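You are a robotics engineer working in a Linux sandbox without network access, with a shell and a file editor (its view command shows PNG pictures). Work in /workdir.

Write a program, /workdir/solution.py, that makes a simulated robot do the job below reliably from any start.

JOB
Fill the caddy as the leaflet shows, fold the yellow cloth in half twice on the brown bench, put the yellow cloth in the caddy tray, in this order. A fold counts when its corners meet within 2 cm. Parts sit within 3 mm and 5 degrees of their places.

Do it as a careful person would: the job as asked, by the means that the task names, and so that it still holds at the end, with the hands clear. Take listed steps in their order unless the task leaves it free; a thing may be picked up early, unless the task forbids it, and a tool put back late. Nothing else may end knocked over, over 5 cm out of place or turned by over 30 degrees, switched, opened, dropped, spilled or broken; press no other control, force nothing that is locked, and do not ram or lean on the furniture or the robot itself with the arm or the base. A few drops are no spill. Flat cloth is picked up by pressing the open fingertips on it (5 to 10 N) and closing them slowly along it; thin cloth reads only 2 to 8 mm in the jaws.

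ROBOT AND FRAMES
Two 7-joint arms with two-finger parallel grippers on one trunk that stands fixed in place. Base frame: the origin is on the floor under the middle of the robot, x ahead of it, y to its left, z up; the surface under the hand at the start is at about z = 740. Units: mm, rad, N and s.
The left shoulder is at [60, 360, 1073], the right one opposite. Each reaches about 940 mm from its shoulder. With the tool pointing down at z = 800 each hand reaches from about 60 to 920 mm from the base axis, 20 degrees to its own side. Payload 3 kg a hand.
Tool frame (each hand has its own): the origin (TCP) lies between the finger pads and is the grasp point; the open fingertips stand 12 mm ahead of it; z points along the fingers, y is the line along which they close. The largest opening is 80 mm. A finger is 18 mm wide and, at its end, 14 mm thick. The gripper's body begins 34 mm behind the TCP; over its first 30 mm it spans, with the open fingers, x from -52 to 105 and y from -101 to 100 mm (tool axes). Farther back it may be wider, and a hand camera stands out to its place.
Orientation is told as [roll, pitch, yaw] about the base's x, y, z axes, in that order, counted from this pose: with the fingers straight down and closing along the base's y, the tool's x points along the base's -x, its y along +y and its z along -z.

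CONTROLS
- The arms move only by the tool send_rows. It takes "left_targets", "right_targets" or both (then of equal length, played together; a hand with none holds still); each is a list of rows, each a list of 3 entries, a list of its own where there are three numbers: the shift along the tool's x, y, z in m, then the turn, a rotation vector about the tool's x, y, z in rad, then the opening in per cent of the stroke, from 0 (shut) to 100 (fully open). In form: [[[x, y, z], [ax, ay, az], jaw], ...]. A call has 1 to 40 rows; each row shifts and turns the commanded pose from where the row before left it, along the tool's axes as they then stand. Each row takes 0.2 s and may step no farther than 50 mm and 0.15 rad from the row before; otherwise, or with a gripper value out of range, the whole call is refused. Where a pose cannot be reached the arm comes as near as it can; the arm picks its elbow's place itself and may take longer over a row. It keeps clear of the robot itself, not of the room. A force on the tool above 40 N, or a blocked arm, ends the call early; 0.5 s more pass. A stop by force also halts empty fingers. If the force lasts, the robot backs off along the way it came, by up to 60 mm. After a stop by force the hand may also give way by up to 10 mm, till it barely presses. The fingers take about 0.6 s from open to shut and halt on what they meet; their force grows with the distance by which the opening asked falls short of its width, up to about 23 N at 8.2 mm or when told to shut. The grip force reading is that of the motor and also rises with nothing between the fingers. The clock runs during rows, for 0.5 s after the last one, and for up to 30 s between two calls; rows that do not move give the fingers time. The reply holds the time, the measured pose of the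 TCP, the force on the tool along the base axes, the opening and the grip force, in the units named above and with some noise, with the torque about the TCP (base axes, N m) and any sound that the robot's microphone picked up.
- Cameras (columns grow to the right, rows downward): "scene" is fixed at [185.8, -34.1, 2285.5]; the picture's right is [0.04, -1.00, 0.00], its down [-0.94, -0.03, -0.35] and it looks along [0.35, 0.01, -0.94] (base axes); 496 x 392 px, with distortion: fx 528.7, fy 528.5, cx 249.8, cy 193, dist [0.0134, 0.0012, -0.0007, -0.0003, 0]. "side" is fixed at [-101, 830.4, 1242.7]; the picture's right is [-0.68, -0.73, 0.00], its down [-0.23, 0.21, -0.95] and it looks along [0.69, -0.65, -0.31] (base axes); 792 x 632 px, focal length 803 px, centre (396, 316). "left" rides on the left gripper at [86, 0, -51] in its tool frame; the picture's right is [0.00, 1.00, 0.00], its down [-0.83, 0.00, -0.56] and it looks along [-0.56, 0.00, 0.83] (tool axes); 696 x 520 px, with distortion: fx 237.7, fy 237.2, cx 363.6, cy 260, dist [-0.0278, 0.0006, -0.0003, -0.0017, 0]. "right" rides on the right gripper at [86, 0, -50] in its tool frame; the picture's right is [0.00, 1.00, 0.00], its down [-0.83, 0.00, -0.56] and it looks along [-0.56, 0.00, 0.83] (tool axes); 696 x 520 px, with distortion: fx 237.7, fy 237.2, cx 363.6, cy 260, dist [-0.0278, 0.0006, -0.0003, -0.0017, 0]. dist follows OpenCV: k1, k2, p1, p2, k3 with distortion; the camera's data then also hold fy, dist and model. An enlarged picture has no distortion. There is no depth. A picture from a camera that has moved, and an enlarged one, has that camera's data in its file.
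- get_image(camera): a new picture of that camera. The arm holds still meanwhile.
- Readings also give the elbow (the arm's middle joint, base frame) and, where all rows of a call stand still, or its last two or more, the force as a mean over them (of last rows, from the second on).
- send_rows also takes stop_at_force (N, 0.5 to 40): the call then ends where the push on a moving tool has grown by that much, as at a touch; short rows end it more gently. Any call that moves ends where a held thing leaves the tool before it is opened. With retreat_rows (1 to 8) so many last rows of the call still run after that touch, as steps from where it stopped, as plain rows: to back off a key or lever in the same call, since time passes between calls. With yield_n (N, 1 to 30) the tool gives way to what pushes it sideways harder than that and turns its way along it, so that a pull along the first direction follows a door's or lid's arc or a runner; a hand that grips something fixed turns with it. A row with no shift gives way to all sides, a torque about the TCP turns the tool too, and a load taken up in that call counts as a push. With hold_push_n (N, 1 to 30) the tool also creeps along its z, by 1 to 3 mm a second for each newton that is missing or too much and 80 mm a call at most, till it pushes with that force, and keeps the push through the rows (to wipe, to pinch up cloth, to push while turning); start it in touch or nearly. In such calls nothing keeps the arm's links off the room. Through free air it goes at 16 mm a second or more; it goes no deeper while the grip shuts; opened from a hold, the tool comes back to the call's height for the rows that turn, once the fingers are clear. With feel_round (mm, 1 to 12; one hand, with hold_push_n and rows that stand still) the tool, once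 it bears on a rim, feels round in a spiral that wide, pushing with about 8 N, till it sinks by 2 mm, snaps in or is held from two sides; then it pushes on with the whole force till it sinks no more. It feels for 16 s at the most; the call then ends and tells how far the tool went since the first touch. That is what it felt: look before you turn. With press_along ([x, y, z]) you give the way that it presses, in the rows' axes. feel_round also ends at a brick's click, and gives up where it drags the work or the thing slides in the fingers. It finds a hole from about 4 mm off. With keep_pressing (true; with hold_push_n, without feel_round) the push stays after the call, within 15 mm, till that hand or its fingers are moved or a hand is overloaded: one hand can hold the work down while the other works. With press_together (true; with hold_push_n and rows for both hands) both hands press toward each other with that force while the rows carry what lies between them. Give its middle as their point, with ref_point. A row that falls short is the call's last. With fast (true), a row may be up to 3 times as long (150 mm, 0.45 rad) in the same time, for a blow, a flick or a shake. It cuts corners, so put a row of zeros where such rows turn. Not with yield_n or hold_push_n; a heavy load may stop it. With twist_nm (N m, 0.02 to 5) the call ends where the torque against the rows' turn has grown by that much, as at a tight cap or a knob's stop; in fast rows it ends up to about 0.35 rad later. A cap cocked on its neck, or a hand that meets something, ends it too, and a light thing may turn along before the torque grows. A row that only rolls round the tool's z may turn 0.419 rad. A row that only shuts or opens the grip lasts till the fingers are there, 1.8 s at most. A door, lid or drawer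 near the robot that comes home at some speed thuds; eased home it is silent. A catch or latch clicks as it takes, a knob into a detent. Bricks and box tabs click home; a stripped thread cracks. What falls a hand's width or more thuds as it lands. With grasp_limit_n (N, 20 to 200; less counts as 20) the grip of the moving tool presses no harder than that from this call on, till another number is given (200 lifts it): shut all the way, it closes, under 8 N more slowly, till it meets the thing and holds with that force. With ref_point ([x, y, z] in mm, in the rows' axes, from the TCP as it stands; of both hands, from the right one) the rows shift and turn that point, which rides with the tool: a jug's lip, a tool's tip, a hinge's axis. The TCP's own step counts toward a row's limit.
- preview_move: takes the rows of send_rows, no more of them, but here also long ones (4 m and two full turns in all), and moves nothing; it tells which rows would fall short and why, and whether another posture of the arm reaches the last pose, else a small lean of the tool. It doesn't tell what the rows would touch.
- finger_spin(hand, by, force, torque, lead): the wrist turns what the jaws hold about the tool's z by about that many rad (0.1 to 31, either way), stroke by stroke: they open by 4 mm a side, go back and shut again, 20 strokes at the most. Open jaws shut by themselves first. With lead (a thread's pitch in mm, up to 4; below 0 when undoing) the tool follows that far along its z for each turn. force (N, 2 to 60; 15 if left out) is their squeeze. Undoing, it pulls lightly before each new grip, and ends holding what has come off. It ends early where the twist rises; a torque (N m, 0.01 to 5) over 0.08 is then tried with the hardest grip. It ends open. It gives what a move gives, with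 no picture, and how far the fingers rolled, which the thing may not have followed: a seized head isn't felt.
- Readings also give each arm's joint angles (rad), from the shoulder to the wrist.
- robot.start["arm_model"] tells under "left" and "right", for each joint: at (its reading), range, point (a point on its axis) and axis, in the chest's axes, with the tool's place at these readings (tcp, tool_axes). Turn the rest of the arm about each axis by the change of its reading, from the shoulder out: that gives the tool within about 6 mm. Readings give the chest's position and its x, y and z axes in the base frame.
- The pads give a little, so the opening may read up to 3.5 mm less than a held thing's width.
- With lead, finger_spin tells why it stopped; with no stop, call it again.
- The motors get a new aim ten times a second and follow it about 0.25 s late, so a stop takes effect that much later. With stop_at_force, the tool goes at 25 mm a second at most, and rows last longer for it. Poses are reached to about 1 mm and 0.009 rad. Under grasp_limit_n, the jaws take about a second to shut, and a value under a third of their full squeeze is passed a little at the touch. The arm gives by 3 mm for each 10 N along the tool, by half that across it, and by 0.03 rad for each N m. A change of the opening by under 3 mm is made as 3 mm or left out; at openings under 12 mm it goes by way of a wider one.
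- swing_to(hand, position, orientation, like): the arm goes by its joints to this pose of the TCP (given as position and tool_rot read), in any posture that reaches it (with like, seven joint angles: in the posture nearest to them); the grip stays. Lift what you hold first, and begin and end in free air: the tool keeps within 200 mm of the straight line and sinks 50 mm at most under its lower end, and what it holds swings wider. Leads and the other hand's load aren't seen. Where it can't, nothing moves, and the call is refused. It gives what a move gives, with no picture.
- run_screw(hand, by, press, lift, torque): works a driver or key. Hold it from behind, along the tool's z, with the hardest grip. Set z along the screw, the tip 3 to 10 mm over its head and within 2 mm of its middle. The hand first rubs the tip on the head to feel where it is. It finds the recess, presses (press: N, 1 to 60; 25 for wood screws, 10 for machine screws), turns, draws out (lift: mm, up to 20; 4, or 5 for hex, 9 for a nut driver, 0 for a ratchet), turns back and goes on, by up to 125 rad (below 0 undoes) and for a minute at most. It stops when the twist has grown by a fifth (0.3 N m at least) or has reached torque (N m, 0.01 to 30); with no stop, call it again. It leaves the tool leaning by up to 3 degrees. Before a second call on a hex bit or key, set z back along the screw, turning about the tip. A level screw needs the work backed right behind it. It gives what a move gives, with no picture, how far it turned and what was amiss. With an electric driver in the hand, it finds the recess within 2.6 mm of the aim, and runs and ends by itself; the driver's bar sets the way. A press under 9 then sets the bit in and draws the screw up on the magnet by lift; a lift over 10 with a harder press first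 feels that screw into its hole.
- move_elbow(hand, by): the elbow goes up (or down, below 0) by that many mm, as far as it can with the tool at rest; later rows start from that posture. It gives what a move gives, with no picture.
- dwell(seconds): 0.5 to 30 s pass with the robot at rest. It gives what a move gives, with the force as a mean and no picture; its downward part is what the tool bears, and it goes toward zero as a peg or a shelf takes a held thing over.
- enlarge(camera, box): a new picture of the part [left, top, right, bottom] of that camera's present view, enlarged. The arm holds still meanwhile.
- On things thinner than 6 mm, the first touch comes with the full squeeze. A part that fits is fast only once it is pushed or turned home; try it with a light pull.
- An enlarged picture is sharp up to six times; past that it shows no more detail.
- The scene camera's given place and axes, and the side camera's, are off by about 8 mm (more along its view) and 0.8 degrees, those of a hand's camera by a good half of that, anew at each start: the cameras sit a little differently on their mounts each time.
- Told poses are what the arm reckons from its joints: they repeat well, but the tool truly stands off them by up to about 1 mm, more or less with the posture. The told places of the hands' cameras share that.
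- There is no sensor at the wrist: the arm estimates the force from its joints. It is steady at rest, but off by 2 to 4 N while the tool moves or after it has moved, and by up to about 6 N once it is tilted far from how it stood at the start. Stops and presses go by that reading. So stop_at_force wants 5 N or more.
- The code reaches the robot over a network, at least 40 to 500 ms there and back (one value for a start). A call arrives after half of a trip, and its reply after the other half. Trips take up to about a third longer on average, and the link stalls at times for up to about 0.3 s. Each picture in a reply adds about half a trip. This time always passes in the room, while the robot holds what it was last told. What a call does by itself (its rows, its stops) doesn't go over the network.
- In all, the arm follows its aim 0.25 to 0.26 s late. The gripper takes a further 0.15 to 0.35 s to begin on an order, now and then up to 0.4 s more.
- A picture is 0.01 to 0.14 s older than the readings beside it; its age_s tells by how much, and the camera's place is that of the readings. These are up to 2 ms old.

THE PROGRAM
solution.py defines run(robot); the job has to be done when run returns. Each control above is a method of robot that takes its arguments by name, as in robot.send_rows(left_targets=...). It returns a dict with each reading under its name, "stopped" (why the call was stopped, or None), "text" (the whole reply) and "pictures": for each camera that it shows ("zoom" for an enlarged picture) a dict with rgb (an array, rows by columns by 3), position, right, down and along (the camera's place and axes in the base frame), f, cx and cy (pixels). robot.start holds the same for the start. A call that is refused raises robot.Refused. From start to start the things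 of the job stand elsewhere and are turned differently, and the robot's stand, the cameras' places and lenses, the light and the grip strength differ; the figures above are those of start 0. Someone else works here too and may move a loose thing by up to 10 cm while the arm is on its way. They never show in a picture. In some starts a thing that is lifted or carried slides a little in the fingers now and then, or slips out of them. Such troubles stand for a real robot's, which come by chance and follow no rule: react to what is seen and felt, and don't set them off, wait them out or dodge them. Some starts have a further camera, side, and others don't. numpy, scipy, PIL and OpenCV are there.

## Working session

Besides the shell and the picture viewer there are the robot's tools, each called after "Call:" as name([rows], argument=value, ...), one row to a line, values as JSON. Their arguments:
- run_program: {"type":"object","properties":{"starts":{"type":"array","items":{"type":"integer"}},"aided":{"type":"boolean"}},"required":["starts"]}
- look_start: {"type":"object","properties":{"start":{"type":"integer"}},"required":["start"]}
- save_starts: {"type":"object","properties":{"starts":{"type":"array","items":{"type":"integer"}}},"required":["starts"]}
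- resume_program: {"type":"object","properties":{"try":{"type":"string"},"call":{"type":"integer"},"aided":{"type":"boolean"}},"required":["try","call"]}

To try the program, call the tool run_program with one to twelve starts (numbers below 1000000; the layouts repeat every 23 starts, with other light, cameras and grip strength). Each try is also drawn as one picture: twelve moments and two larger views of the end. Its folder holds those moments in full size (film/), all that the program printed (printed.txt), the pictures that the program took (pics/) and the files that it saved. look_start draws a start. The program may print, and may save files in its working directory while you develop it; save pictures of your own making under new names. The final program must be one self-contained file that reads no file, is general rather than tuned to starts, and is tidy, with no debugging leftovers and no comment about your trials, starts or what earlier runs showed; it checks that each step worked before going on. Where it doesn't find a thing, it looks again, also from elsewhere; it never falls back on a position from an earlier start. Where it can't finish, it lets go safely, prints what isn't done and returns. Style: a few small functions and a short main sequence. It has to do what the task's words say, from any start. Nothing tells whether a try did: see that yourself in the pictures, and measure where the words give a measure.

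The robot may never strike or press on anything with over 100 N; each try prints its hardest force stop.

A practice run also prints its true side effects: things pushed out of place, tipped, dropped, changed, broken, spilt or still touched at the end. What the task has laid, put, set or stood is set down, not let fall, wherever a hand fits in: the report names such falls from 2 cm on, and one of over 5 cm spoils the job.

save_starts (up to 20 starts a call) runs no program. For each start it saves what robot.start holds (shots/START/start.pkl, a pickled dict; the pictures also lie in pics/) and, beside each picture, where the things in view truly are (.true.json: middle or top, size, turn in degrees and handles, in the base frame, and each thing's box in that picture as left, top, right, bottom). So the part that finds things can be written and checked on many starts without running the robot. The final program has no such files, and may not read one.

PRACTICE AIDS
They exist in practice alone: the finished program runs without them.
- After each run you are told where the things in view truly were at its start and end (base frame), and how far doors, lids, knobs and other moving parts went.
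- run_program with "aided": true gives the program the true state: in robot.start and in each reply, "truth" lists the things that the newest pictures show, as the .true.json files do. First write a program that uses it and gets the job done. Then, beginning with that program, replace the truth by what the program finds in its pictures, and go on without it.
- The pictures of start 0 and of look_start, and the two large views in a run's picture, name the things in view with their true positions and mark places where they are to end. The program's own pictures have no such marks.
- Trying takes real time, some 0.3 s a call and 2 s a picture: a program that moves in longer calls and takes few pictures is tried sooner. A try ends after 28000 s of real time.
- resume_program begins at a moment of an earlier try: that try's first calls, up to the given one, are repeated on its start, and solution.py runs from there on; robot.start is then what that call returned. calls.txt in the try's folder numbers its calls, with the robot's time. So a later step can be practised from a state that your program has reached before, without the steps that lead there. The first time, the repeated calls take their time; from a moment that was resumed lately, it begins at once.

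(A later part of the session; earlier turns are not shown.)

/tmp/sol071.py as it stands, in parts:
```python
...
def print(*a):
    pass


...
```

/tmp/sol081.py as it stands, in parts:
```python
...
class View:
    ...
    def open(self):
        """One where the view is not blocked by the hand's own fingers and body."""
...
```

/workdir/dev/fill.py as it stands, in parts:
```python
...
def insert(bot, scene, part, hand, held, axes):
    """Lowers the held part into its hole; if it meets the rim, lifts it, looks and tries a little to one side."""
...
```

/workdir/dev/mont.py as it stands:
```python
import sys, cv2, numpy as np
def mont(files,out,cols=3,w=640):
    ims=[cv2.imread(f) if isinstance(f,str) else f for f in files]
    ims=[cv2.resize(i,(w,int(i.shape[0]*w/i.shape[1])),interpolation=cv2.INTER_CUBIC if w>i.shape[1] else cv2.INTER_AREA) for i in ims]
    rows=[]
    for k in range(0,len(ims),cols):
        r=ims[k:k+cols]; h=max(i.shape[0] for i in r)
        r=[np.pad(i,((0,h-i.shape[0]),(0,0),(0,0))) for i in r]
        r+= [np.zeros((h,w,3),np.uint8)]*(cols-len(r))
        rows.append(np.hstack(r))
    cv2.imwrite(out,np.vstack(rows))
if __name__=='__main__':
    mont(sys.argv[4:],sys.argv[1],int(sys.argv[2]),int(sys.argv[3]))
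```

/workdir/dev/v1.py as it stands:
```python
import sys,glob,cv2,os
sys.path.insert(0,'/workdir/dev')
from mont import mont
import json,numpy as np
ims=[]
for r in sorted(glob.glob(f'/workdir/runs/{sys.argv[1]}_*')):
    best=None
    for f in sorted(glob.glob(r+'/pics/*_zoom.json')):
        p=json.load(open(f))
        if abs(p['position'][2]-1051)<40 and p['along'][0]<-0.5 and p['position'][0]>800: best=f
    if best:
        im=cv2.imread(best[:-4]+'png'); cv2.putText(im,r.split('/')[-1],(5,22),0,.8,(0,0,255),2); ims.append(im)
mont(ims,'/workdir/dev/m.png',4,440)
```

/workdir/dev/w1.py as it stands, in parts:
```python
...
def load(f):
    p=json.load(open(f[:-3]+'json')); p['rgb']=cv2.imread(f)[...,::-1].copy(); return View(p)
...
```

Call:
run_program(starts=[146,150,152,153,154,155,157,158,159,160,161,172])

```text
start 146: the program ran to its end; ended at 892 s after 405 calls; force stops 0; side effects: none; picture: runs/089_start146/film.png
truly, at the start (base frame, mm): door oil bottle middle [761.0, 98.0, 790.0], turned 38.0 degrees; round wax brush middle [826.0, 154.0, 800.0], turned -94.0 degrees; touch-up pen middle [662.0, 24.0, 796.0], turned -123.0 degrees; small wax tin middle [632.0, 180.0, 761.0], turned 110.0 degrees; filler stick middle [564.0, 327.0, 779.0], turned -40.0 degrees; lock graphite puffer middle [876.0, 300.0, 788.0], turned -27.0 degrees; yellow cloth middle [721.0, -112.0, 763.0], its own corners [[676.0, -98.0, 741.0], [703.0, -229.0, 741.0], [706.0, -129.0, 802.0], [733.0, 37.0, 747.0]], 25% lying open; brown bench top [871.0, -150.0, 740.0], turned -90.0 degrees; caddy tray top [790.0, -470.0, 748.0], turned -90.0 degrees; plywood caddy middle [730.0, -470.0, 762.0], turned -90.0 degrees
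truly, at the end (base frame, mm): door oil bottle middle [653.0, -430.0, 798.0], turned 28.0 degrees; round wax brush middle [654.0, -509.0, 808.0], turned -99.0 degrees; touch-up pen middle [655.0, -574.0, 804.0], turned 115.0 degrees; small wax tin middle [596.0, -385.0, 769.0], turned 44.0 degrees; filler stick middle [592.0, -475.0, 787.0], turned -95.0 degrees; lock graphite puffer middle [592.0, -555.0, 796.0], turned -59.0 degrees; yellow cloth middle [783.0, -474.0, 752.0], its own corners [[848.0, -552.0, 751.0], [856.0, -546.0, 749.0], [858.0, -544.0, 753.0], [849.0, -553.0, 749.0]], 27% lying open; brown bench top [871.0, -150.0, 740.0], turned -90.0 degrees; caddy tray top [790.0, -470.0, 748.0], turned -90.0 degrees; plywood caddy middle [730.0, -470.0, 762.0], turned -90.0 degrees
Trying again: the right hand did not get there: stopped in row 9 (right hand): the held thing left the tool; the commanded pose is now the measured one

start 150: the program ran to its end; ended at 1298 s after 726 calls; force stops 0; side effects: none; picture: runs/089_start150/film.png
truly, at the start (base frame, mm): door oil bottle middle [580.0, 206.0, 790.0], turned 114.0 degrees; round wax brush middle [639.0, 213.0, 800.0], turned -95.0 degrees; touch-up pen middle [682.0, 278.0, 796.0], turned -63.0 degrees; small wax tin middle [747.0, 190.0, 761.0], turned 97.0 degrees; filler stick middle [826.0, 346.0, 779.0], turned -176.0 degrees; lock graphite puffer middle [822.0, 208.0, 788.0], turned 142.0 degrees; yellow cloth middle [805.0, 23.0, 763.0], its own corners [[746.0, 23.0, 741.0], [790.0, -97.0, 741.0], [774.0, 9.0, 805.0], [857.0, 162.0, 741.0]], 22% lying open; brown bench top [871.0, -50.0, 740.0], turned -90.0 degrees; caddy tray top [790.0, -370.0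, 748.0], turned -90.0 degrees; plywood caddy middle [730.0, -370.0, 762.0], turned -90.0 degrees
truly, at the end (base frame, mm): door oil bottle middle [652.0, -330.0, 798.0], turned 69.0 degrees; round wax brush middle [656.0, -410.0, 808.0], turned -85.0 degrees; touch-up pen middle [654.0, -472.0, 804.0], turned -50.0 degrees; small wax tin middle [596.0, -286.0, 769.0], turned 62.0 degrees; filler stick middle [592.0, -375.0, 787.0], turned 54.0 degrees; lock graphite puffer middle [592.0, -456.0, 796.0], turned 146.0 degrees; yellow cloth middle [797.0, -378.0, 754.0], its own corners [[864.0, -455.0, 751.0], [860.0, -454.0, 752.0], [856.0, -453.0, 754.0], [862.0, -454.0, 749.0]], 22% lying open; brown bench top [871.0, -50.0, 740.0], turned -90.0 degrees; caddy tray top [790.0, -370.0, 748.0], turned -90.0 degrees; plywood caddy middle [730.0, -370.0, 762.0], turned -90.0 degrees
Trying again: the left hand did not get there: stopped in row 5 (left hand): the held thing left the tool; the commanded pose is now the measured one
Trying again: the left hand did not get there: stopped in row 9 (left hand): the held thing left the tool; the commanded pose is now the measured one
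Trying again: the left hand did not get there: stopped in row 15 (left hand): the held thing left the tool; the commanded pose is now the measured one
Trying again: the right hand did not get there: stopped in row 13 (right hand): the held thing left the tool; the commanded pose is now the measured one
Trying again: the graphite puffer has been moved
Trying again: a hand did not get there: None

start 152: the program ran to its end; ended at 1152 s after 636 calls; force stops 0; side effects: none; picture: runs/089_start152/film.png
truly, at the start (base frame, mm): door oil bottle middle [688.0, 123.0, 790.0], turned -47.0 degrees; round wax brush middle [815.0, 254.0, 800.0], turned -75.0 degrees; touch-up pen middle [625.0, 250.0, 796.0], turned -126.0 degrees; small wax tin middle [649.0, 433.0, 761.0], turned -164.0 degrees; filler stick middle [744.0, 196.0, 779.0], turned 146.0 degrees; lock graphite puffer middle [947.0, 333.0, 788.0], turned 168.0 degrees; yellow cloth middle [810.0, -1.0, 763.0], its own corners [[760.0, 15.0, 741.0], [781.0, -98.0, 741.0], [766.0, -9.0, 788.0], [823.0, 125.0, 741.0]], 20% lying open; brown bench top [871.0, -50.0, 740.0], turned -90.0 degrees; caddy tray top [790.0, -370.0, 748.0], turned -90.0 degrees; plywood caddy middle [730.0, -370.0, 762.0], turned -90.0 degrees
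truly, at the end (base frame, mm): door oil bottle middle [652.0, -331.0, 798.0], turned -81.0 degrees; round wax brush middle [654.0, -410.0, 808.0], turned -73.0 degrees; touch-up pen middle [655.0, -472.0, 804.0], turned -99.0 degrees; small wax tin middle [595.0, -286.0, 769.0], turned 140.0 degrees; filler stick middle [592.0, -375.0, 787.0], turned -58.0 degrees; lock graphite puffer middle [591.0, -455.0, 796.0], turned 137.0 degrees; yellow cloth middle [796.0, -378.0, 754.0], its own corners [[861.0, -456.0, 751.0], [859.0, -454.0, 749.0], [858.0, -455.0, 754.0], [863.0, -455.0, 751.0]], 22% lying open; brown bench top [871.0, -50.0, 740.0], turned -90.0 degrees; caddy tray top [790.0, -370.0, 748.0], turned -90.0 degrees; plywood caddy middle [730.0, -370.0, 762.0], turned -90.0 degrees
Trying again: the right hand did not get there: stopped in row 25 (right hand): the held thing left the tool; the commanded pose is now the measured one
Trying again: the right hand did not get there: stopped in row 5 (right hand): the held thing left the tool; the commanded pose is now the measured one
Trying again: the right hand did not get there: stopped in row 12 (right hand): the held thing left the tool; the commanded pose is now the measured one
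Trying again: the pinch did not take

start 153: the program ran to its end; ended at 817 s after 376 calls; force stops 0; side effects: none; picture: runs/089_start153/film.png
truly, at the start (base frame, mm): door oil bottle middle [752.0, 535.0, 790.0], turned -33.0 degrees; round wax brush middle [702.0, 457.0, 800.0], turned -58.0 degrees; touch-up pen middle [833.0, 324.0, 796.0], turned -97.0 degrees; small wax tin middle [835.0, 400.0, 761.0], turned -174.0 degrees; filler stick middle [702.0, 299.0, 779.0], turned 119.0 degrees; lock graphite puffer middle [603.0, 421.0, 788.0], turned -23.0 degrees; yellow cloth middle [792.0, 101.0, 762.0], its own corners [[739.0, 95.0, 747.0], [760.0, -27.0, 741.0], [739.0, 74.0, 778.0], [770.0, 214.0, 741.0]], 22% lying open; brown bench top [871.0, 50.0, 740.0], turned -90.0 degrees; caddy tray top [790.0, -270.0, 748.0], turned -90.0 degrees; plywood caddy middle [730.0, -270.0, 762.0], turned -90.0 degrees
truly, at the end (base frame, mm): door oil bottle middle [653.0, -230.0, 798.0], turned -102.0 degrees; round wax brush middle [654.0, -309.0, 808.0], turned -78.0 degrees; touch-up pen middle [655.0, -374.0, 804.0], turned -88.0 degrees; small wax tin middle [595.0, -185.0, 769.0], turned 129.0 degrees; filler stick middle [593.0, -275.0, 787.0], turned 125.0 degrees; lock graphite puffer middle [592.0, -355.0, 796.0], turned -64.0 degrees; yellow cloth middle [793.0, -272.0, 754.0], its own corners [[862.0, -347.0, 750.0], [859.0, -348.0, 752.0], [856.0, -348.0, 754.0], [858.0, -348.0, 749.0]], 24% lying open; brown bench top [871.0, 50.0, 740.0], turned -90.0 degrees; caddy tray top [790.0, -270.0, 748.0], turned -90.0 degrees
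Trying again: the left hand did not get there: stopped in row 12 (left hand): the held thing left the tool; the commanded pose is now the measured one

start 154: the program ran to its end; ended at 676 s after 352 calls; force stops 0; side effects: none; picture: runs/089_start154/film.png
truly, at the start (base frame, mm): door oil bottle middle [628.0, 163.0, 790.0], turned -49.0 degrees; round wax brush middle [688.0, 315.0, 800.0], turned -87.0 degrees; touch-up pen middle [577.0, 240.0, 796.0], turned -128.0 degrees; small wax tin middle [674.0, 444.0, 761.0], turned -62.0 degrees; filler stick middle [834.0, 347.0, 779.0], turned -80.0 degrees; lock graphite puffer middle [887.0, 232.0, 788.0], turned -124.0 degrees; yellow cloth middle [695.0, 4.0, 761.0], its own corners [[649.0, 16.0, 741.0], [654.0, -103.0, 745.0], [647.0, 14.0, 781.0], [762.0, 127.0, 741.0]], 22% lying open; brown bench top [871.0, -50.0, 740.0], turned -90.0 degrees; caddy tray top [790.0, -370.0, 748.0], turned -90.0 degrees; plywood caddy middle [730.0, -370.0, 762.0], turned -90.0 degrees
truly, at the end (base frame, mm): door oil bottle middle [652.0, -330.0, 798.0], turned -139.0 degrees; round wax brush middle [655.0, -411.0, 808.0], turned -92.0 degrees; touch-up pen middle [655.0, -474.0, 804.0], turned -109.0 degrees; small wax tin middle [595.0, -286.0, 769.0], turned -120.0 degrees; filler stick middle [592.0, -375.0, 787.0], turned -133.0 degrees; lock graphite puffer middle [591.0, -455.0, 796.0], turned -150.0 degrees; yellow cloth middle [798.0, -375.0, 754.0], its own corners [[861.0, -452.0, 753.0], [858.0, -451.0, 755.0], [861.0, -454.0, 749.0], [867.0, -447.0, 752.0]], 23% lying open; brown bench top [871.0, -50.0, 740.0], turned -90.0 degrees; caddy tray top [790.0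, -370.0, 748.0], turned -90.0 degrees; plywood caddy middle [730.0, -370.0, 762.0], turned -90.0 degrees

start 155: the program ran to its end; ended at 677 s after 345 calls; force stops 0; side effects: none; picture: runs/089_start155/film.png
truly, at the start (base frame, mm): door oil bottle middle [656.0, 343.0, 790.0], turned 177.0 degrees; round wax brush middle [775.0, 303.0, 800.0], turned -95.0 degrees; touch-up pen middle [831.0, 265.0, 796.0], turned -99.0 degrees; small wax tin middle [605.0, 482.0, 761.0], turned -32.0 degrees; filler stick middle [658.0, 190.0, 779.0], turned 37.0 degrees; lock graphite puffer middle [755.0, 372.0, 788.0], turned 153.0 degrees; yellow cloth middle [718.0, 75.0, 764.0], its own corners [[668.0, 64.0, 741.0], [692.0, -48.0, 741.0], [684.0, 62.0, 806.0], [768.0, 203.0, 741.0]], 20% lying open; brown bench top [871.0, 50.0, 740.0], turned -90.0 degrees; caddy tray top [790.0, -270.0, 748.0], turned -90.0 degrees; plywood caddy middle [730.0, -270.0, 762.0], turned -90.0 degrees
truly, at the end (base frame, mm): door oil bottle middle [654.0, -230.0, 798.0], turned 133.0 degrees; round wax brush middle [655.0, -310.0, 808.0], turned -94.0 degrees; touch-up pen middle [655.0, -374.0, 804.0], turned -92.0 degrees; small wax tin middle [595.0, -186.0, 769.0], turned -91.0 degrees; filler stick middle [591.0, -275.0, 787.0], turned 4.0 degrees; lock graphite puffer middle [591.0, -355.0, 796.0], turned 109.0 degrees; yellow cloth middle [791.0, -278.0, 751.0], its own corners [[866.0, -352.0, 753.0], [859.0, -351.0, 754.0], [859.0, -358.0, 749.0], [862.0, -355.0, 750.0]], 28% lying open; brown bench top [871.0, 50.0, 740.0], turned -90.0 degrees; caddy tray top [790.0, -270.0, 748.0], turned -90.0 degrees

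start 157: the program ran to its end; ended at 1296 s after 614 calls; force stops 0; side effects: none; picture: runs/089_start157/film.png
truly, at the start (base frame, mm): door oil bottle middle [831.0, 237.0, 790.0], turned 115.0 degrees; round wax brush middle [792.0, 361.0, 800.0], turned -80.0 degrees; touch-up pen middle [709.0, 292.0, 796.0], turned -56.0 degrees; small wax tin middle [873.0, 365.0, 761.0], turned -159.0 degrees; filler stick middle [622.0, 168.0, 779.0], turned 96.0 degrees; lock graphite puffer middle [725.0, 355.0, 788.0], turned 108.0 degrees; yellow cloth middle [811.0, 60.0, 761.0], its own corners [[758.0, 71.0, 741.0], [786.0, -53.0, 741.0], [802.0, 21.0, 790.0], [858.0, 211.0, 741.0]], 27% lying open; brown bench top [871.0, 0.0, 740.0], turned -90.0 degrees; caddy tray top [790.0, -320.0, 748.0], turned -90.0 degrees; plywood caddy middle [730.0, -320.0, 762.0], turned -90.0 degrees
truly, at the end (base frame, mm): door oil bottle middle [654.0, -280.0, 798.0], turned 86.0 degrees; round wax brush middle [655.0, -360.0, 808.0], turned -95.0 degrees; touch-up pen middle [655.0, -424.0, 804.0], turned -88.0 degrees; small wax tin middle [595.0, -235.0, 769.0], turned 164.0 degrees; filler stick middle [592.0, -325.0, 787.0], turned 56.0 degrees; lock graphite puffer middle [591.0, -406.0, 796.0], turned 69.0 degrees; yellow cloth middle [801.0, -325.0, 756.0], its own corners [[859.0, -405.0, 749.0], [861.0, -405.0, 751.0], [863.0, -404.0, 752.0], [854.0, -400.0, 766.0]], 23% lying open; brown bench top [871.0, 0.0, 740.0], turned -90.0 degrees; caddy tray top [790.0, -320.0, 748.0], turned -90.0 degrees; plywood caddy middle [730.0, -320.0, 762.0], turned -90.0 degrees
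Trying again: the left hand did not get there: stopped in row 7 (left hand): the held thing left the tool; the commanded pose is now the measured one
Trying again: the left hand did not get there: stopped in row 6 (left hand): the held thing left the tool; the commanded pose is now the measured one
Trying again: the left hand did not get there: stopped in row 6 (left hand): the held thing left the tool; the commanded pose is now the measured one
Trying again: the pinch did not take

start 158: the program ran to its end; ended at 691 s after 351 calls; force stops 0; side effects: none; picture: runs/089_start158/film.png
truly, at the start (base frame, mm): door oil bottle middle [668.0, 224.0, 790.0], turned 37.0 degrees; round wax brush middle [819.0, 240.0, 800.0], turned -74.0 degrees; touch-up pen middle [620.0, 95.0, 796.0], turned -89.0 degrees; small wax tin middle [778.0, 328.0, 761.0], turned -58.0 degrees; filler stick middle [557.0, 246.0, 779.0], turned 5.0 degrees; lock graphite puffer middle [918.0, 139.0, 788.0], turned 166.0 degrees; yellow cloth middle [776.0, -45.0, 765.0], its own corners [[730.0, -50.0, 741.0], [805.0, -153.0, 741.0], [735.0, -80.0, 798.0], [777.0, 100.0, 755.0]], 22% lying open; brown bench top [871.0, -150.0, 740.0], turned -90.0 degrees; caddy tray top [790.0, -470.0, 748.0], turned -90.0 degrees; plywood caddy middle [730.0, -470.0, 762.0], turned -90.0 degrees
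truly, at the end (base frame, mm): door oil bottle middle [652.0, -429.0, 798.0], turned -14.0 degrees; round wax brush middle [655.0, -511.0, 808.0], turned 174.0 degrees; touch-up pen middle [656.0, -574.0, 804.0], turned -178.0 degrees; small wax tin middle [596.0, -386.0, 769.0], turned -139.0 degrees; filler stick middle [592.0, -475.0, 787.0], turned -48.0 degrees; lock graphite puffer middle [592.0, -556.0, 796.0], turned 146.0 degrees; yellow cloth middle [801.0, -481.0, 757.0], its own corners [[861.0, -558.0, 751.0], [856.0, -556.0, 754.0], [858.0, -558.0, 749.0], [863.0, -555.0, 750.0]], 21% lying open; brown bench top [871.0, -150.0, 740.0], turned -90.0 degrees; caddy tray top [790.0, -470.0, 748.0], turned -90.0 degrees; plywood caddy middle [730.0, -470.0, 762.0], turned -90.0 degrees

start 159: the program ran to its end; ended at 1188 s after 542 calls; force stops 0; side effects: none; picture: runs/089_start159/film.png
truly, at the start (base frame, mm): door oil bottle middle [630.0, 335.0, 790.0], turned -153.0 degrees; round wax brush middle [889.0, 409.0, 800.0], turned -55.0 degrees; touch-up pen middle [598.0, 237.0, 796.0], turned -53.0 degrees; small wax tin middle [633.0, 455.0, 761.0], turned 56.0 degrees; filler stick middle [829.0, 499.0, 779.0], turned -72.0 degrees; lock graphite puffer middle [577.0, 182.0, 788.0], turned -62.0 degrees; yellow cloth middle [762.0, 162.0, 765.0], its own corners [[719.0, 179.0, 741.0], [722.0, 49.0, 741.0], [711.0, 163.0, 803.0], [842.0, 286.0, 749.0]], 21% lying open; brown bench top [871.0, 50.0, 740.0], turned -90.0 degrees; caddy tray top [790.0, -270.0, 748.0], turned -90.0 degrees; plywood caddy middle [730.0, -270.0, 762.0], turned -90.0 degrees
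truly, at the end (base frame, mm): door oil bottle middle [653.0, -231.0, 798.0], turned -163.0 degrees; round wax brush middle [654.0, -310.0, 808.0], turned -69.0 degrees; touch-up pen middle [654.0, -374.0, 804.0], turned -23.0 degrees; small wax tin middle [595.0, -186.0, 769.0], turned 1.0 degrees; filler stick middle [591.0, -275.0, 787.0], turned -82.0 degrees; lock graphite puffer middle [591.0, -355.0, 796.0], turned -88.0 degrees; yellow cloth middle [791.0, -275.0, 752.0], its own corners [[860.0, -350.0, 753.0], [856.0, -356.0, 749.0], [857.0, -356.0, 751.0], [860.0, -353.0, 751.0]], 27% lying open; brown bench top [871.0, 50.0, 740.0], turned -90.0 degrees; caddy tray top [790.0, -270.0, 748.0], turned -90.0 degrees
Trying again: the left hand did not get there: stopped in row 23 (left hand): the held thing left the tool; the commanded pose is now the measured one
Trying again: a hand did not get there: None

start 160: the program ran to its end; ended at 1069 s after 512 calls; force stops 0; side effects: none; picture: runs/089_start160/film.png
truly, at the start (base frame, mm): door oil bottle middle [857.0, 320.0, 790.0], turned 163.0 degrees; round wax brush middle [669.0, 414.0, 800.0], turned -70.0 degrees; touch-up pen middle [728.0, 329.0, 796.0], turned -118.0 degrees; small wax tin middle [724.0, 541.0, 761.0], turned 94.0 degrees; filler stick middle [576.0, 241.0, 779.0], turned 105.0 degrees; lock graphite puffer middle [795.0, 526.0, 788.0], turned -88.0 degrees; yellow cloth middle [773.0, 58.0, 766.0], its own corners [[725.0, 67.0, 741.0], [738.0, -61.0, 741.0], [714.0, 34.0, 775.0], [806.0, 196.0, 741.0]], 21% lying open; brown bench top [871.0, 50.0, 740.0], turned -90.0 degrees; caddy tray top [790.0, -270.0, 748.0], turned -90.0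 degrees; plywood caddy middle [730.0, -270.0, 762.0], turned -90.0 degrees
truly, at the end (base frame, mm): door oil bottle middle [654.0, -231.0, 798.0], turned 92.0 degrees; round wax brush middle [654.0, -310.0, 808.0], turned -72.0 degrees; touch-up pen middle [655.0, -374.0, 804.0], turned -110.0 degrees; small wax tin middle [595.0, -186.0, 769.0], turned 34.0 degrees; filler stick middle [592.0, -274.0, 787.0], turned 65.0 degrees; lock graphite puffer middle [591.0, -356.0, 796.0], turned -142.0 degrees; yellow cloth middle [791.0, -271.0, 753.0], its own corners [[865.0, -345.0, 750.0], [854.0, -345.0, 754.0], [863.0, -344.0, 756.0], [858.0, -349.0, 749.0]], 26% lying open; brown bench top [871.0, 50.0, 740.0], turned -90.0 degrees; caddy tray top [790.0, -270.0, 748.0], turned -90.0 degrees
Trying again: the left hand did not get there: stopped in row 18 (left hand): the held thing left the tool; the commanded pose is now the measured one
Trying again: the left hand did not get there: stopped in row 9 (left hand): the held thing left the tool; the commanded pose is now the measured one
Trying again: the pinch did not take

start 161: the program ran to its end; ended at 1184 s after 635 calls; force stops 0; side effects: none; picture: runs/089_start161/film.png
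truly, at the start (base frame, mm): door oil bottle middle [622.0, 206.0, 790.0], turned 21.0 degrees; round wax brush middle [636.0, 292.0, 800.0], turned -100.0 degrees; touch-up pen middle [712.0, 299.0, 796.0], turned -69.0 degrees; small wax tin middle [884.0, 330.0, 761.0], turned 20.0 degrees; filler stick middle [683.0, 347.0, 779.0], turned 173.0 degrees; lock graphite puffer middle [798.0, 406.0, 788.0], turned -1.0 degrees; yellow cloth middle [791.0, 4.0, 765.0], its own corners [[752.0, -11.0, 741.0], [830.0, -107.0, 746.0], [752.0, -44.0, 779.0], [753.0, 143.0, 741.0]], 20% lying open; brown bench top [871.0, 0.0, 740.0], turned -90.0 degrees; caddy tray top [790.0, -320.0, 748.0], turned -90.0 degrees; plywood caddy middle [730.0, -320.0, 762.0], turned -90.0 degrees
truly, at the end (base frame, mm): door oil bottle middle [653.0, -280.0, 798.0], turned -20.0 degrees; round wax brush middle [656.0, -359.0, 808.0], turned 114.0 degrees; touch-up pen middle [655.0, -422.0, 804.0], turned -24.0 degrees; small wax tin middle [595.0, -235.0, 769.0], turned -26.0 degrees; filler stick middle [593.0, -325.0, 787.0], turned 135.0 degrees; lock graphite puffer middle [592.0, -406.0, 796.0], turned -43.0 degrees; yellow cloth middle [789.0, -330.0, 751.0], its own corners [[856.0, -404.0, 755.0], [864.0, -405.0, 754.0], [860.0, -404.0, 752.0], [860.0, -409.0, 749.0]], 27% lying open; brown bench top [871.0, 0.0, 740.0], turned -90.0 degrees; caddy tray top [790.0, -320.0, 748.0], turned -90.0 degrees; plywood caddy middle [730.0, -320.0, 762.0], turned -90.0 degrees
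Trying again: the right hand did not get there: stopped in row 23 (right hand): the held thing left the tool; the commanded pose is now the measured one
Trying again: the right hand did not get there: stopped in row 17 (right hand): the held thing left the tool; the commanded pose is now the measured one
Trying again: the left hand did not get there: stopped in row 15 (left hand): the held thing left the tool; the commanded pose is now the measured one
Trying again: a hand did not get there: None
Trying again: the cloth slipped out
Trying again: the pinch did not take

start 172: the program ran to its end; ended at 1334 s after 563 calls; force stops 1, the hardest at 40 N; side effects: none; picture: runs/089_start172/film.png
truly, at the start (base frame, mm): door oil bottle middle [671.0, 570.0, 790.0], turned -112.0 degrees; round wax brush middle [740.0, 459.0, 800.0], turned -117.0 degrees; touch-up pen middle [815.0, 274.0, 796.0], turned -76.0 degrees; small wax tin middle [756.0, 542.0, 761.0], turned 43.0 degrees; filler stick middle [604.0, 452.0, 779.0], turned 12.0 degrees; lock graphite puffer middle [752.0, 323.0, 788.0], turned 53.0 degrees; yellow cloth middle [826.0, 71.0, 761.0], its own corners [[770.0, 47.0, 744.0], [864.0, -26.0, 762.0], [808.0, 36.0, 800.0], [810.0, 220.0, 741.0]], 22% lying open; brown bench top [871.0, 50.0, 740.0], turned -90.0 degrees; caddy tray top [790.0, -270.0, 748.0], turned -90.0 degrees; plywood caddy middle [730.0, -270.0, 762.0], turned -90.0 degrees
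truly, at the end (base frame, mm): door oil bottle middle [653.0, -230.0, 798.0], turned -155.0 degrees; round wax brush middle [655.0, -311.0, 808.0], turned -133.0 degrees; touch-up pen middle [655.0, -373.0, 804.0], turned -63.0 degrees; small wax tin middle [595.0, -186.0, 769.0], turned -7.0 degrees; filler stick middle [592.0, -275.0, 787.0], turned 2.0 degrees; lock graphite puffer middle [592.0, -356.0, 796.0], turned 15.0 degrees; yellow cloth middle [797.0, -280.0, 754.0], its own corners [[861.0, -358.0, 751.0], [860.0, -356.0, 749.0], [856.0, -358.0, 753.0], [861.0, -357.0, 753.0]], 23% lying open; brown bench top [871.0, 50.0, 740.0], turned -90.0 degrees; caddy tray top [790.0, -270.0, 748.0], turned -90.0 degrees
Trying again: a hand did not get there: None
Trying again: a hand did not get there: stopped in row 8 (right hand): the force on the tool passed its limit at 40 N (the readings are from after the stop); the commanded pose is now the measured one
```

```bash
cd /workdir && python dev/v1.py 089 && cp dev/m.png dev/m_tray.png && python - <<'E'
import glob,cv2,sys,json
sys.path.insert(0,'dev')
from mont import mont
ims=[]
for f in sorted(glob.glob('runs/089_start172/pics/*_zoom.png')):
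    p=json.load(open(f[:-3]+'json'))
    if p['position'][2]>1100:
        im=cv2.imread(f); cv2.putText(im,f.split('/')[-1][:3],(5,42),0,1.6,(0,0,255),3); ims.append(im)
for f in sorted(glob.glob('runs/089_start157/pics/*_zoom.png'))[-5:]:
    im=cv2.imread(f); cv2.putText(im,'157:'+f.split('/')[-1][:3],(5,42),0,1.6,(0,0,255),3); ims.append(im)
mont(ims,'dev/m.png',6,310)
E
```

```text
(no output)
```

View /workdir/dev/m_tray.png

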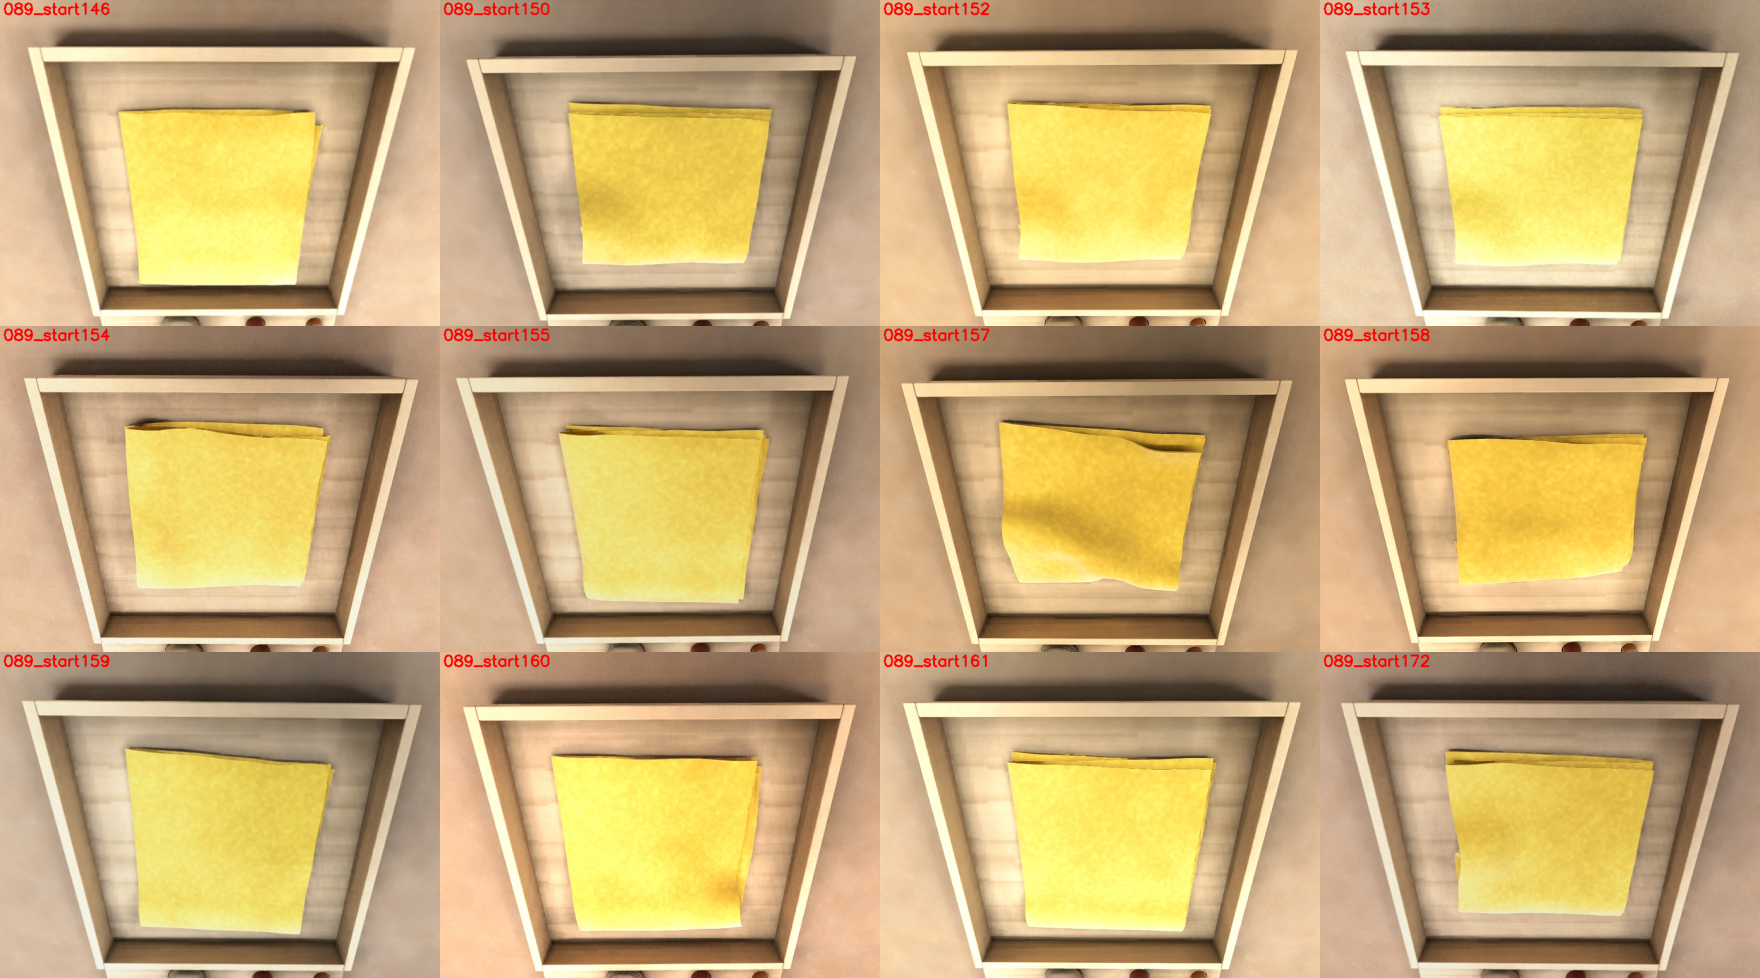

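View /workdir/dev/m.png

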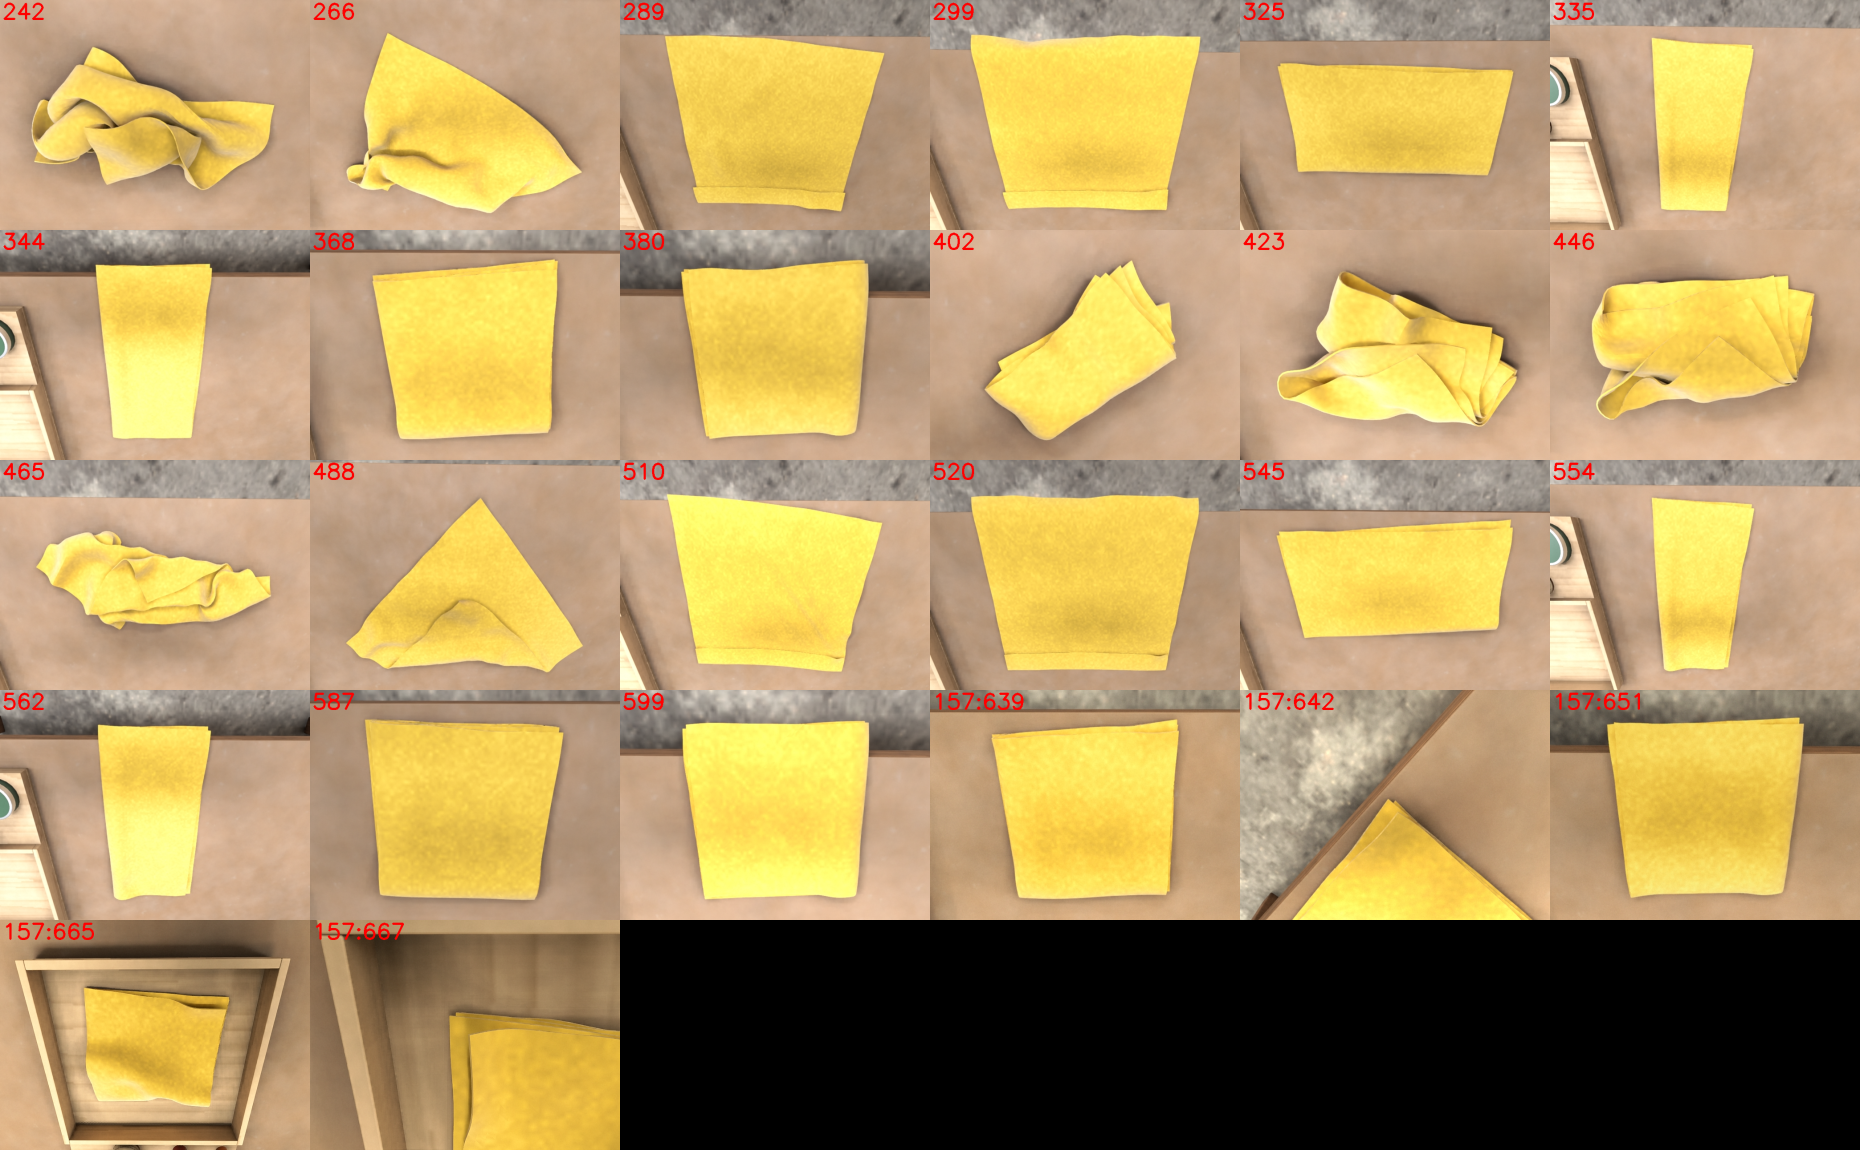

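```bash
cd /workdir && python - <<'E'
import glob,cv2,sys,json,numpy as np
sys.path.insert(0,'dev')
from mont import mont
ims=[]
for s in (150,159,161):
  fs=[f for f in sorted(glob.glob(f'runs/089_start{s}/pics/*_zoom.png')) if json.load(open(f[:-3]+'json'))['position'][2]>1100]
  for f in fs:
    im=cv2.imread(f); cv2.putText(im,f'{s}:'+f.split('/')[-1][:3],(5,52),0,2,(0,0,255),4); ims.append(im)
mont(ims,'dev/m.png',10,190)
for f in sorted(glob.glob('runs/089_start172/pics/*.json')):
    n=int(f.split('/')[-1][:3])
    if 378<=n<=403:
        p=json.load(open(f)); print(f.split('/')[-1],np.round(p['position']),np.round(p['along'],2),np.round(p['right'],2))
E
grep -n "" runs/089_start172/calls.txt | sed -n 340,372p | cut -d: -f2 | tr '\n' ';'; echo; tail -26 runs/089_start172/calls.txt | tr '\n' ';'; sed -n '/^def follow/,/^def snagged/p' solution.py; sed -n '/^class Bot/,/^# ---/p' solution.py
```

```text
379_left.json [ 455.   42. 1131.] [ 0.56  0.   -0.83] [-0.  1.  0.]
380_zoom.json [ 455.   42. 1131.] [ 0.56  0.   -0.83] [-0.  1.  0.]
383_right.json [ 434. -127.  955.] [ 0.59  0.56 -0.58] [-0.7  -0.   -0.72]
395_right.json [527. 190. 912.] [ 0.52  0.62 -0.58] [-0.76  0.65 -0.  ]
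397_zoom.json [ 905. -274. 1050.] [-0.56 -0.   -0.83] [ 0. -1.  0.]
401_left.json [ 564.  119. 1130.] [ 0.56  0.   -0.83] [0. 1. 0.]
402_zoom.json [ 564.  119. 1130.] [ 0.56  0.   -0.83] [0. 1. 0.]
340 728.7 s send_rows;341 730.6 s send_rows;342 733.3 s send_rows;343 740.4 s send_rows;344 749.4 s send_rows;345 751.8 s send_rows;346 753.8 s send_rows;347 756.2 s send_rows;348 756.7 s get_image;349 762.2 s send_rows;350 762.6 s enlarge;351 769.3 s send_rows;352 774.1 s swing_to;353 777.7 s send_rows;354 778.1 s get_image;355 778.9 s enlarge;356 779.7 s preview_move;357 785.8 s send_rows;358 786.3 s get_image;359 788.7 s send_rows;360 798.6 s send_rows;361 800.7 s send_rows;362 804.4 s send_rows;363 806.5 s send_rows;364 809.4 s send_rows;365 815.0 s send_rows;366 816.5 s send_rows;367 818.6 s send_rows;368 821.4 s send_rows;369 821.9 s get_image;370 822.7 s get_image;371 827.7 s send_rows;372 832.0 s send_rows;
538 1271.4 s send_rows;539 1272.9 s send_rows;540 1275.2 s send_rows;541 1275.7 s get_image;542 1276.5 s enlarge;543 1280.7 s send_rows;544 1284.2 s swing_to;545 1284.7 s get_image;546 1285.4 s preview_move;547 1287.6 s send_rows;548 1289.5 s send_rows;549 1291.3 s send_rows;550 1293.8 s send_rows;551 1301.0 s send_rows;552 1307.9 s send_rows;553 1309.8 s send_rows;554 1314.6 s send_rows;555 1316.5 s send_rows;556 1317.1 s enlarge;557 1320.7 s send_rows;558 1321.3 s enlarge;559 1322.7 s send_rows;560 1323.8 s send_rows;561 1325.0 s send_rows;562 1329.2 s send_rows;563 1334.0 s swing_to;def follow(bot, poses, within=12, **options):
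    """Moves through poses {hand: (position, axes, opening)}, and checks that the hands arrive and keep what they held."""
    holding = [h for h in poses[0] if holds_cloth(bot, h) and poses[-1][h][2] == 0]
    stopped = bot.both(paths(poses), **options)
    if not all(holds_cloth(bot, h) for h in holding):
        raise Trouble("the cloth slipped out")
    if max(norm(bot.pos(h) - pose[0]) for h, pose in poses[-1].items()) > within:
        raise Trouble(f"a hand did not get there: {stopped}")


def raised(bot, height):
    return {h: (at(bot.pos(h), max(bot.pos(h)[2], BENCH + height)), None, bot.jaw[h]) for h in HANDS}


def withdraw(bot, hand):
    """Takes a hand up and away to its side, turning it only when it is clear of the other."""
    up = at(bot.pos(hand), max(bot.pos(hand)[2], BENCH + 150))
    away = up + 130 * unit(at(parked(hand)[0] - up, 0)) + 60 * UP
    if norm(up - parked(hand)[0]) > 20:
        path = [(up, None, 80), (away, None, None), parked(hand)]
        bot.move(hand, *path)
        if norm(bot.pos(hand) - parked(hand)[0]) > 100:
            bot.move(other(hand), (bot.pos(other(hand)) + 170 * UP, None, None))
            bot.move(hand, *path[1:])
        unwind(bot, [hand])


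def snagged(bot, hand):
class Bot:
    """Absolute moves and calibrated views on top of the robot's controls."""

    def __init__(self, robot):
        self.robot = robot
        self.state = dict(robot.start)
        self.jaw = {h: min(80.0, self.gap(h)) for h in HANDS}
        self.mount = {h: np.zeros(6) for h in HANDS}
        self.early = {}
        for h in HANDS:
            picture = self.state["pictures"].get(h) or self.call("get_image", camera=h)["pictures"][h]
            self.early[h] = View(picture), self.pos(h), self.rot(h)

    def call(self, name, **args):
        try:
            reply = getattr(self.robot, name)(**args)
        except self.robot.Refused as refusal:
            raise Trouble(f"{name} was refused: {refusal}") from refusal
        self.state.update(reply)
        return reply

    def pos(self, hand):
        return vec(*self.state[hand + "_position"])

    def rot(self, hand):
        return Rotation.from_euler("xyz", self.state[hand + "_tool_rot"]).as_matrix() @ DOWN

    def gap(self, hand):
        return self.state[hand + "_finger_gap"]

    def look(self, hand, points=None):
        """A picture of the hand's camera: whole, or enlarged to the given points."""
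        if points is None:
            picture = self.call("get_image", camera=hand)["pictures"][hand]
        else:
            picture = self.call("enlarge", camera=hand, box=self.box_round(hand, points))["pictures"]["zoom"]
        return View(picture, self.mount[hand], hand, (self.pos(hand), self.rot(hand), self.gap(hand)))

    def box_round(self, hand, points):
        """The part of the hand camera's present view that holds the points, worked out from its first picture."""
        view, position, axes = self.early[hand]
        view.remount(self.mount[hand])
        size = vec(*view.rgb.shape[1::-1])
        px = np.clip(view.pixels(position + (points - self.pos(hand)) @ self.rot(hand) @ axes.T), 0, size)
        half = size / 2 * np.clip((np.ptp(px, axis=0) / size).max() * 1.1, 1 / 5, 0.9)
        middle = np.clip((px.min(0) + px.max(0)) / 2, half, size - half)
        return [int(round(v)) for v in np.r_[middle - half, middle + half]]

    def rows(self, paths, step, spin):
        """Rows for {hand: [(position, axes, opening in mm), ...]}; None keeps a value."""
        now = {h: (self.pos(h), self.rot(h), self.jaw[h]) for h in paths}
        rows = {h: [] for h in paths}
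        for k in range(max(map(len, paths.values()))):
            legs, n = {}, 1
            for h, path in paths.items():
                goal = path[min(k, len(path) - 1)]
                (p0, r0, _), now[h] = now[h], tuple(a if b is None else b for a, b in zip(now[h], goal))
                p, r, _ = now[h]
                yaw = yaw_of(h, r) - yaw_of(h, r0)
                lean = Rotation.from_matrix(r0.T @ turn(-yaw * UP) @ r).magnitude()
                legs[h] = p - p0, r0, r
                n = max(n, int(np.ceil(max(norm(p - p0) / step, (abs(yaw) + lean) / spin))))
            for h, (shift, r0, r) in legs.items():
                axes = blend(h, r0, r, np.arange(n + 1) / n)
                rows[h] += [[(a.T @ shift / n / 1000).tolist(), Rotation.from_matrix(a.T @ b).as_rotvec().tolist(),
                             float(now[h][2]) / 0.8] for a, b in zip(axes, axes[1:])]
        return rows

    def keeps_apart(self, rows):
        """Whether the rows leave room between the hands."""
        poses = {h: (self.pos(h), self.rot(h)) for h in HANDS}
        least = min(room_between(*poses.values()) - 2, 10)
        for step in zip(*rows.values()):
            for h, (shift, spin, _) in zip(rows, step):
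                poses[h] = poses[h][0] + poses[h][1] @ shift * 1000, poses[h][1] @ turn(spin)
            if room_between(*poses.values()) < least:
                return False
        return True

    def reaches(self, paths):
        """Whether the hands could follow these paths."""
        rows = self.rows(paths, 120, 0.4)
        targets = {h + "_targets": r[:40] for h, r in rows.items()}
        try:
            return self.keeps_apart(rows) and "every row is in reach" in self.robot.preview_move(**targets)["text"]
        except self.robot.Refused:
            return False

    def play(self, rows, **options):
        if not self.keeps_apart(rows):
            raise Trouble("the hands would meet")
        for i in range(0, max(map(len, rows.values())), 40):
            part = {h: r[i:i + 40] for h, r in rows.items()}
            reply = self.call("send_rows", **{h + "_targets": r for h, r in part.items()}, **options)
            self.jaw.update({h: r[-1][2] * 0.8 for h, r in part.items()})
            if reply["stopped"]:
                return reply["stopped"]

    def both(self, paths, step=45.0, spin=0.145, **options):
        """Moves the hands together; returns why the move was stopped, if it was."""
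        return self.play(self.rows(paths, step, spin), **options)

    def move(self, hand, *path, **options):
        return self.both({hand: path}, **options)

    def grip(self, hand, opening, **options):
        return self.play({hand: [[[0, 0, 0], [0, 0, 0], opening / 0.8]]}, **options)

    def swing(self, hand, position, axes, like):
        """Goes to a pose in the arm's posture nearest to the given joint angles."""
        angles = Rotation.from_matrix(axes @ DOWN).as_euler("xyz")
        try:
            self.call("swing_to", hand=hand, position=position.tolist(), orientation=angles.tolist(), like=like)
        except Trouble:
            self.move(hand, (position, axes, None))


# ---------------------------------------------------------------- the parts and the caddy
```

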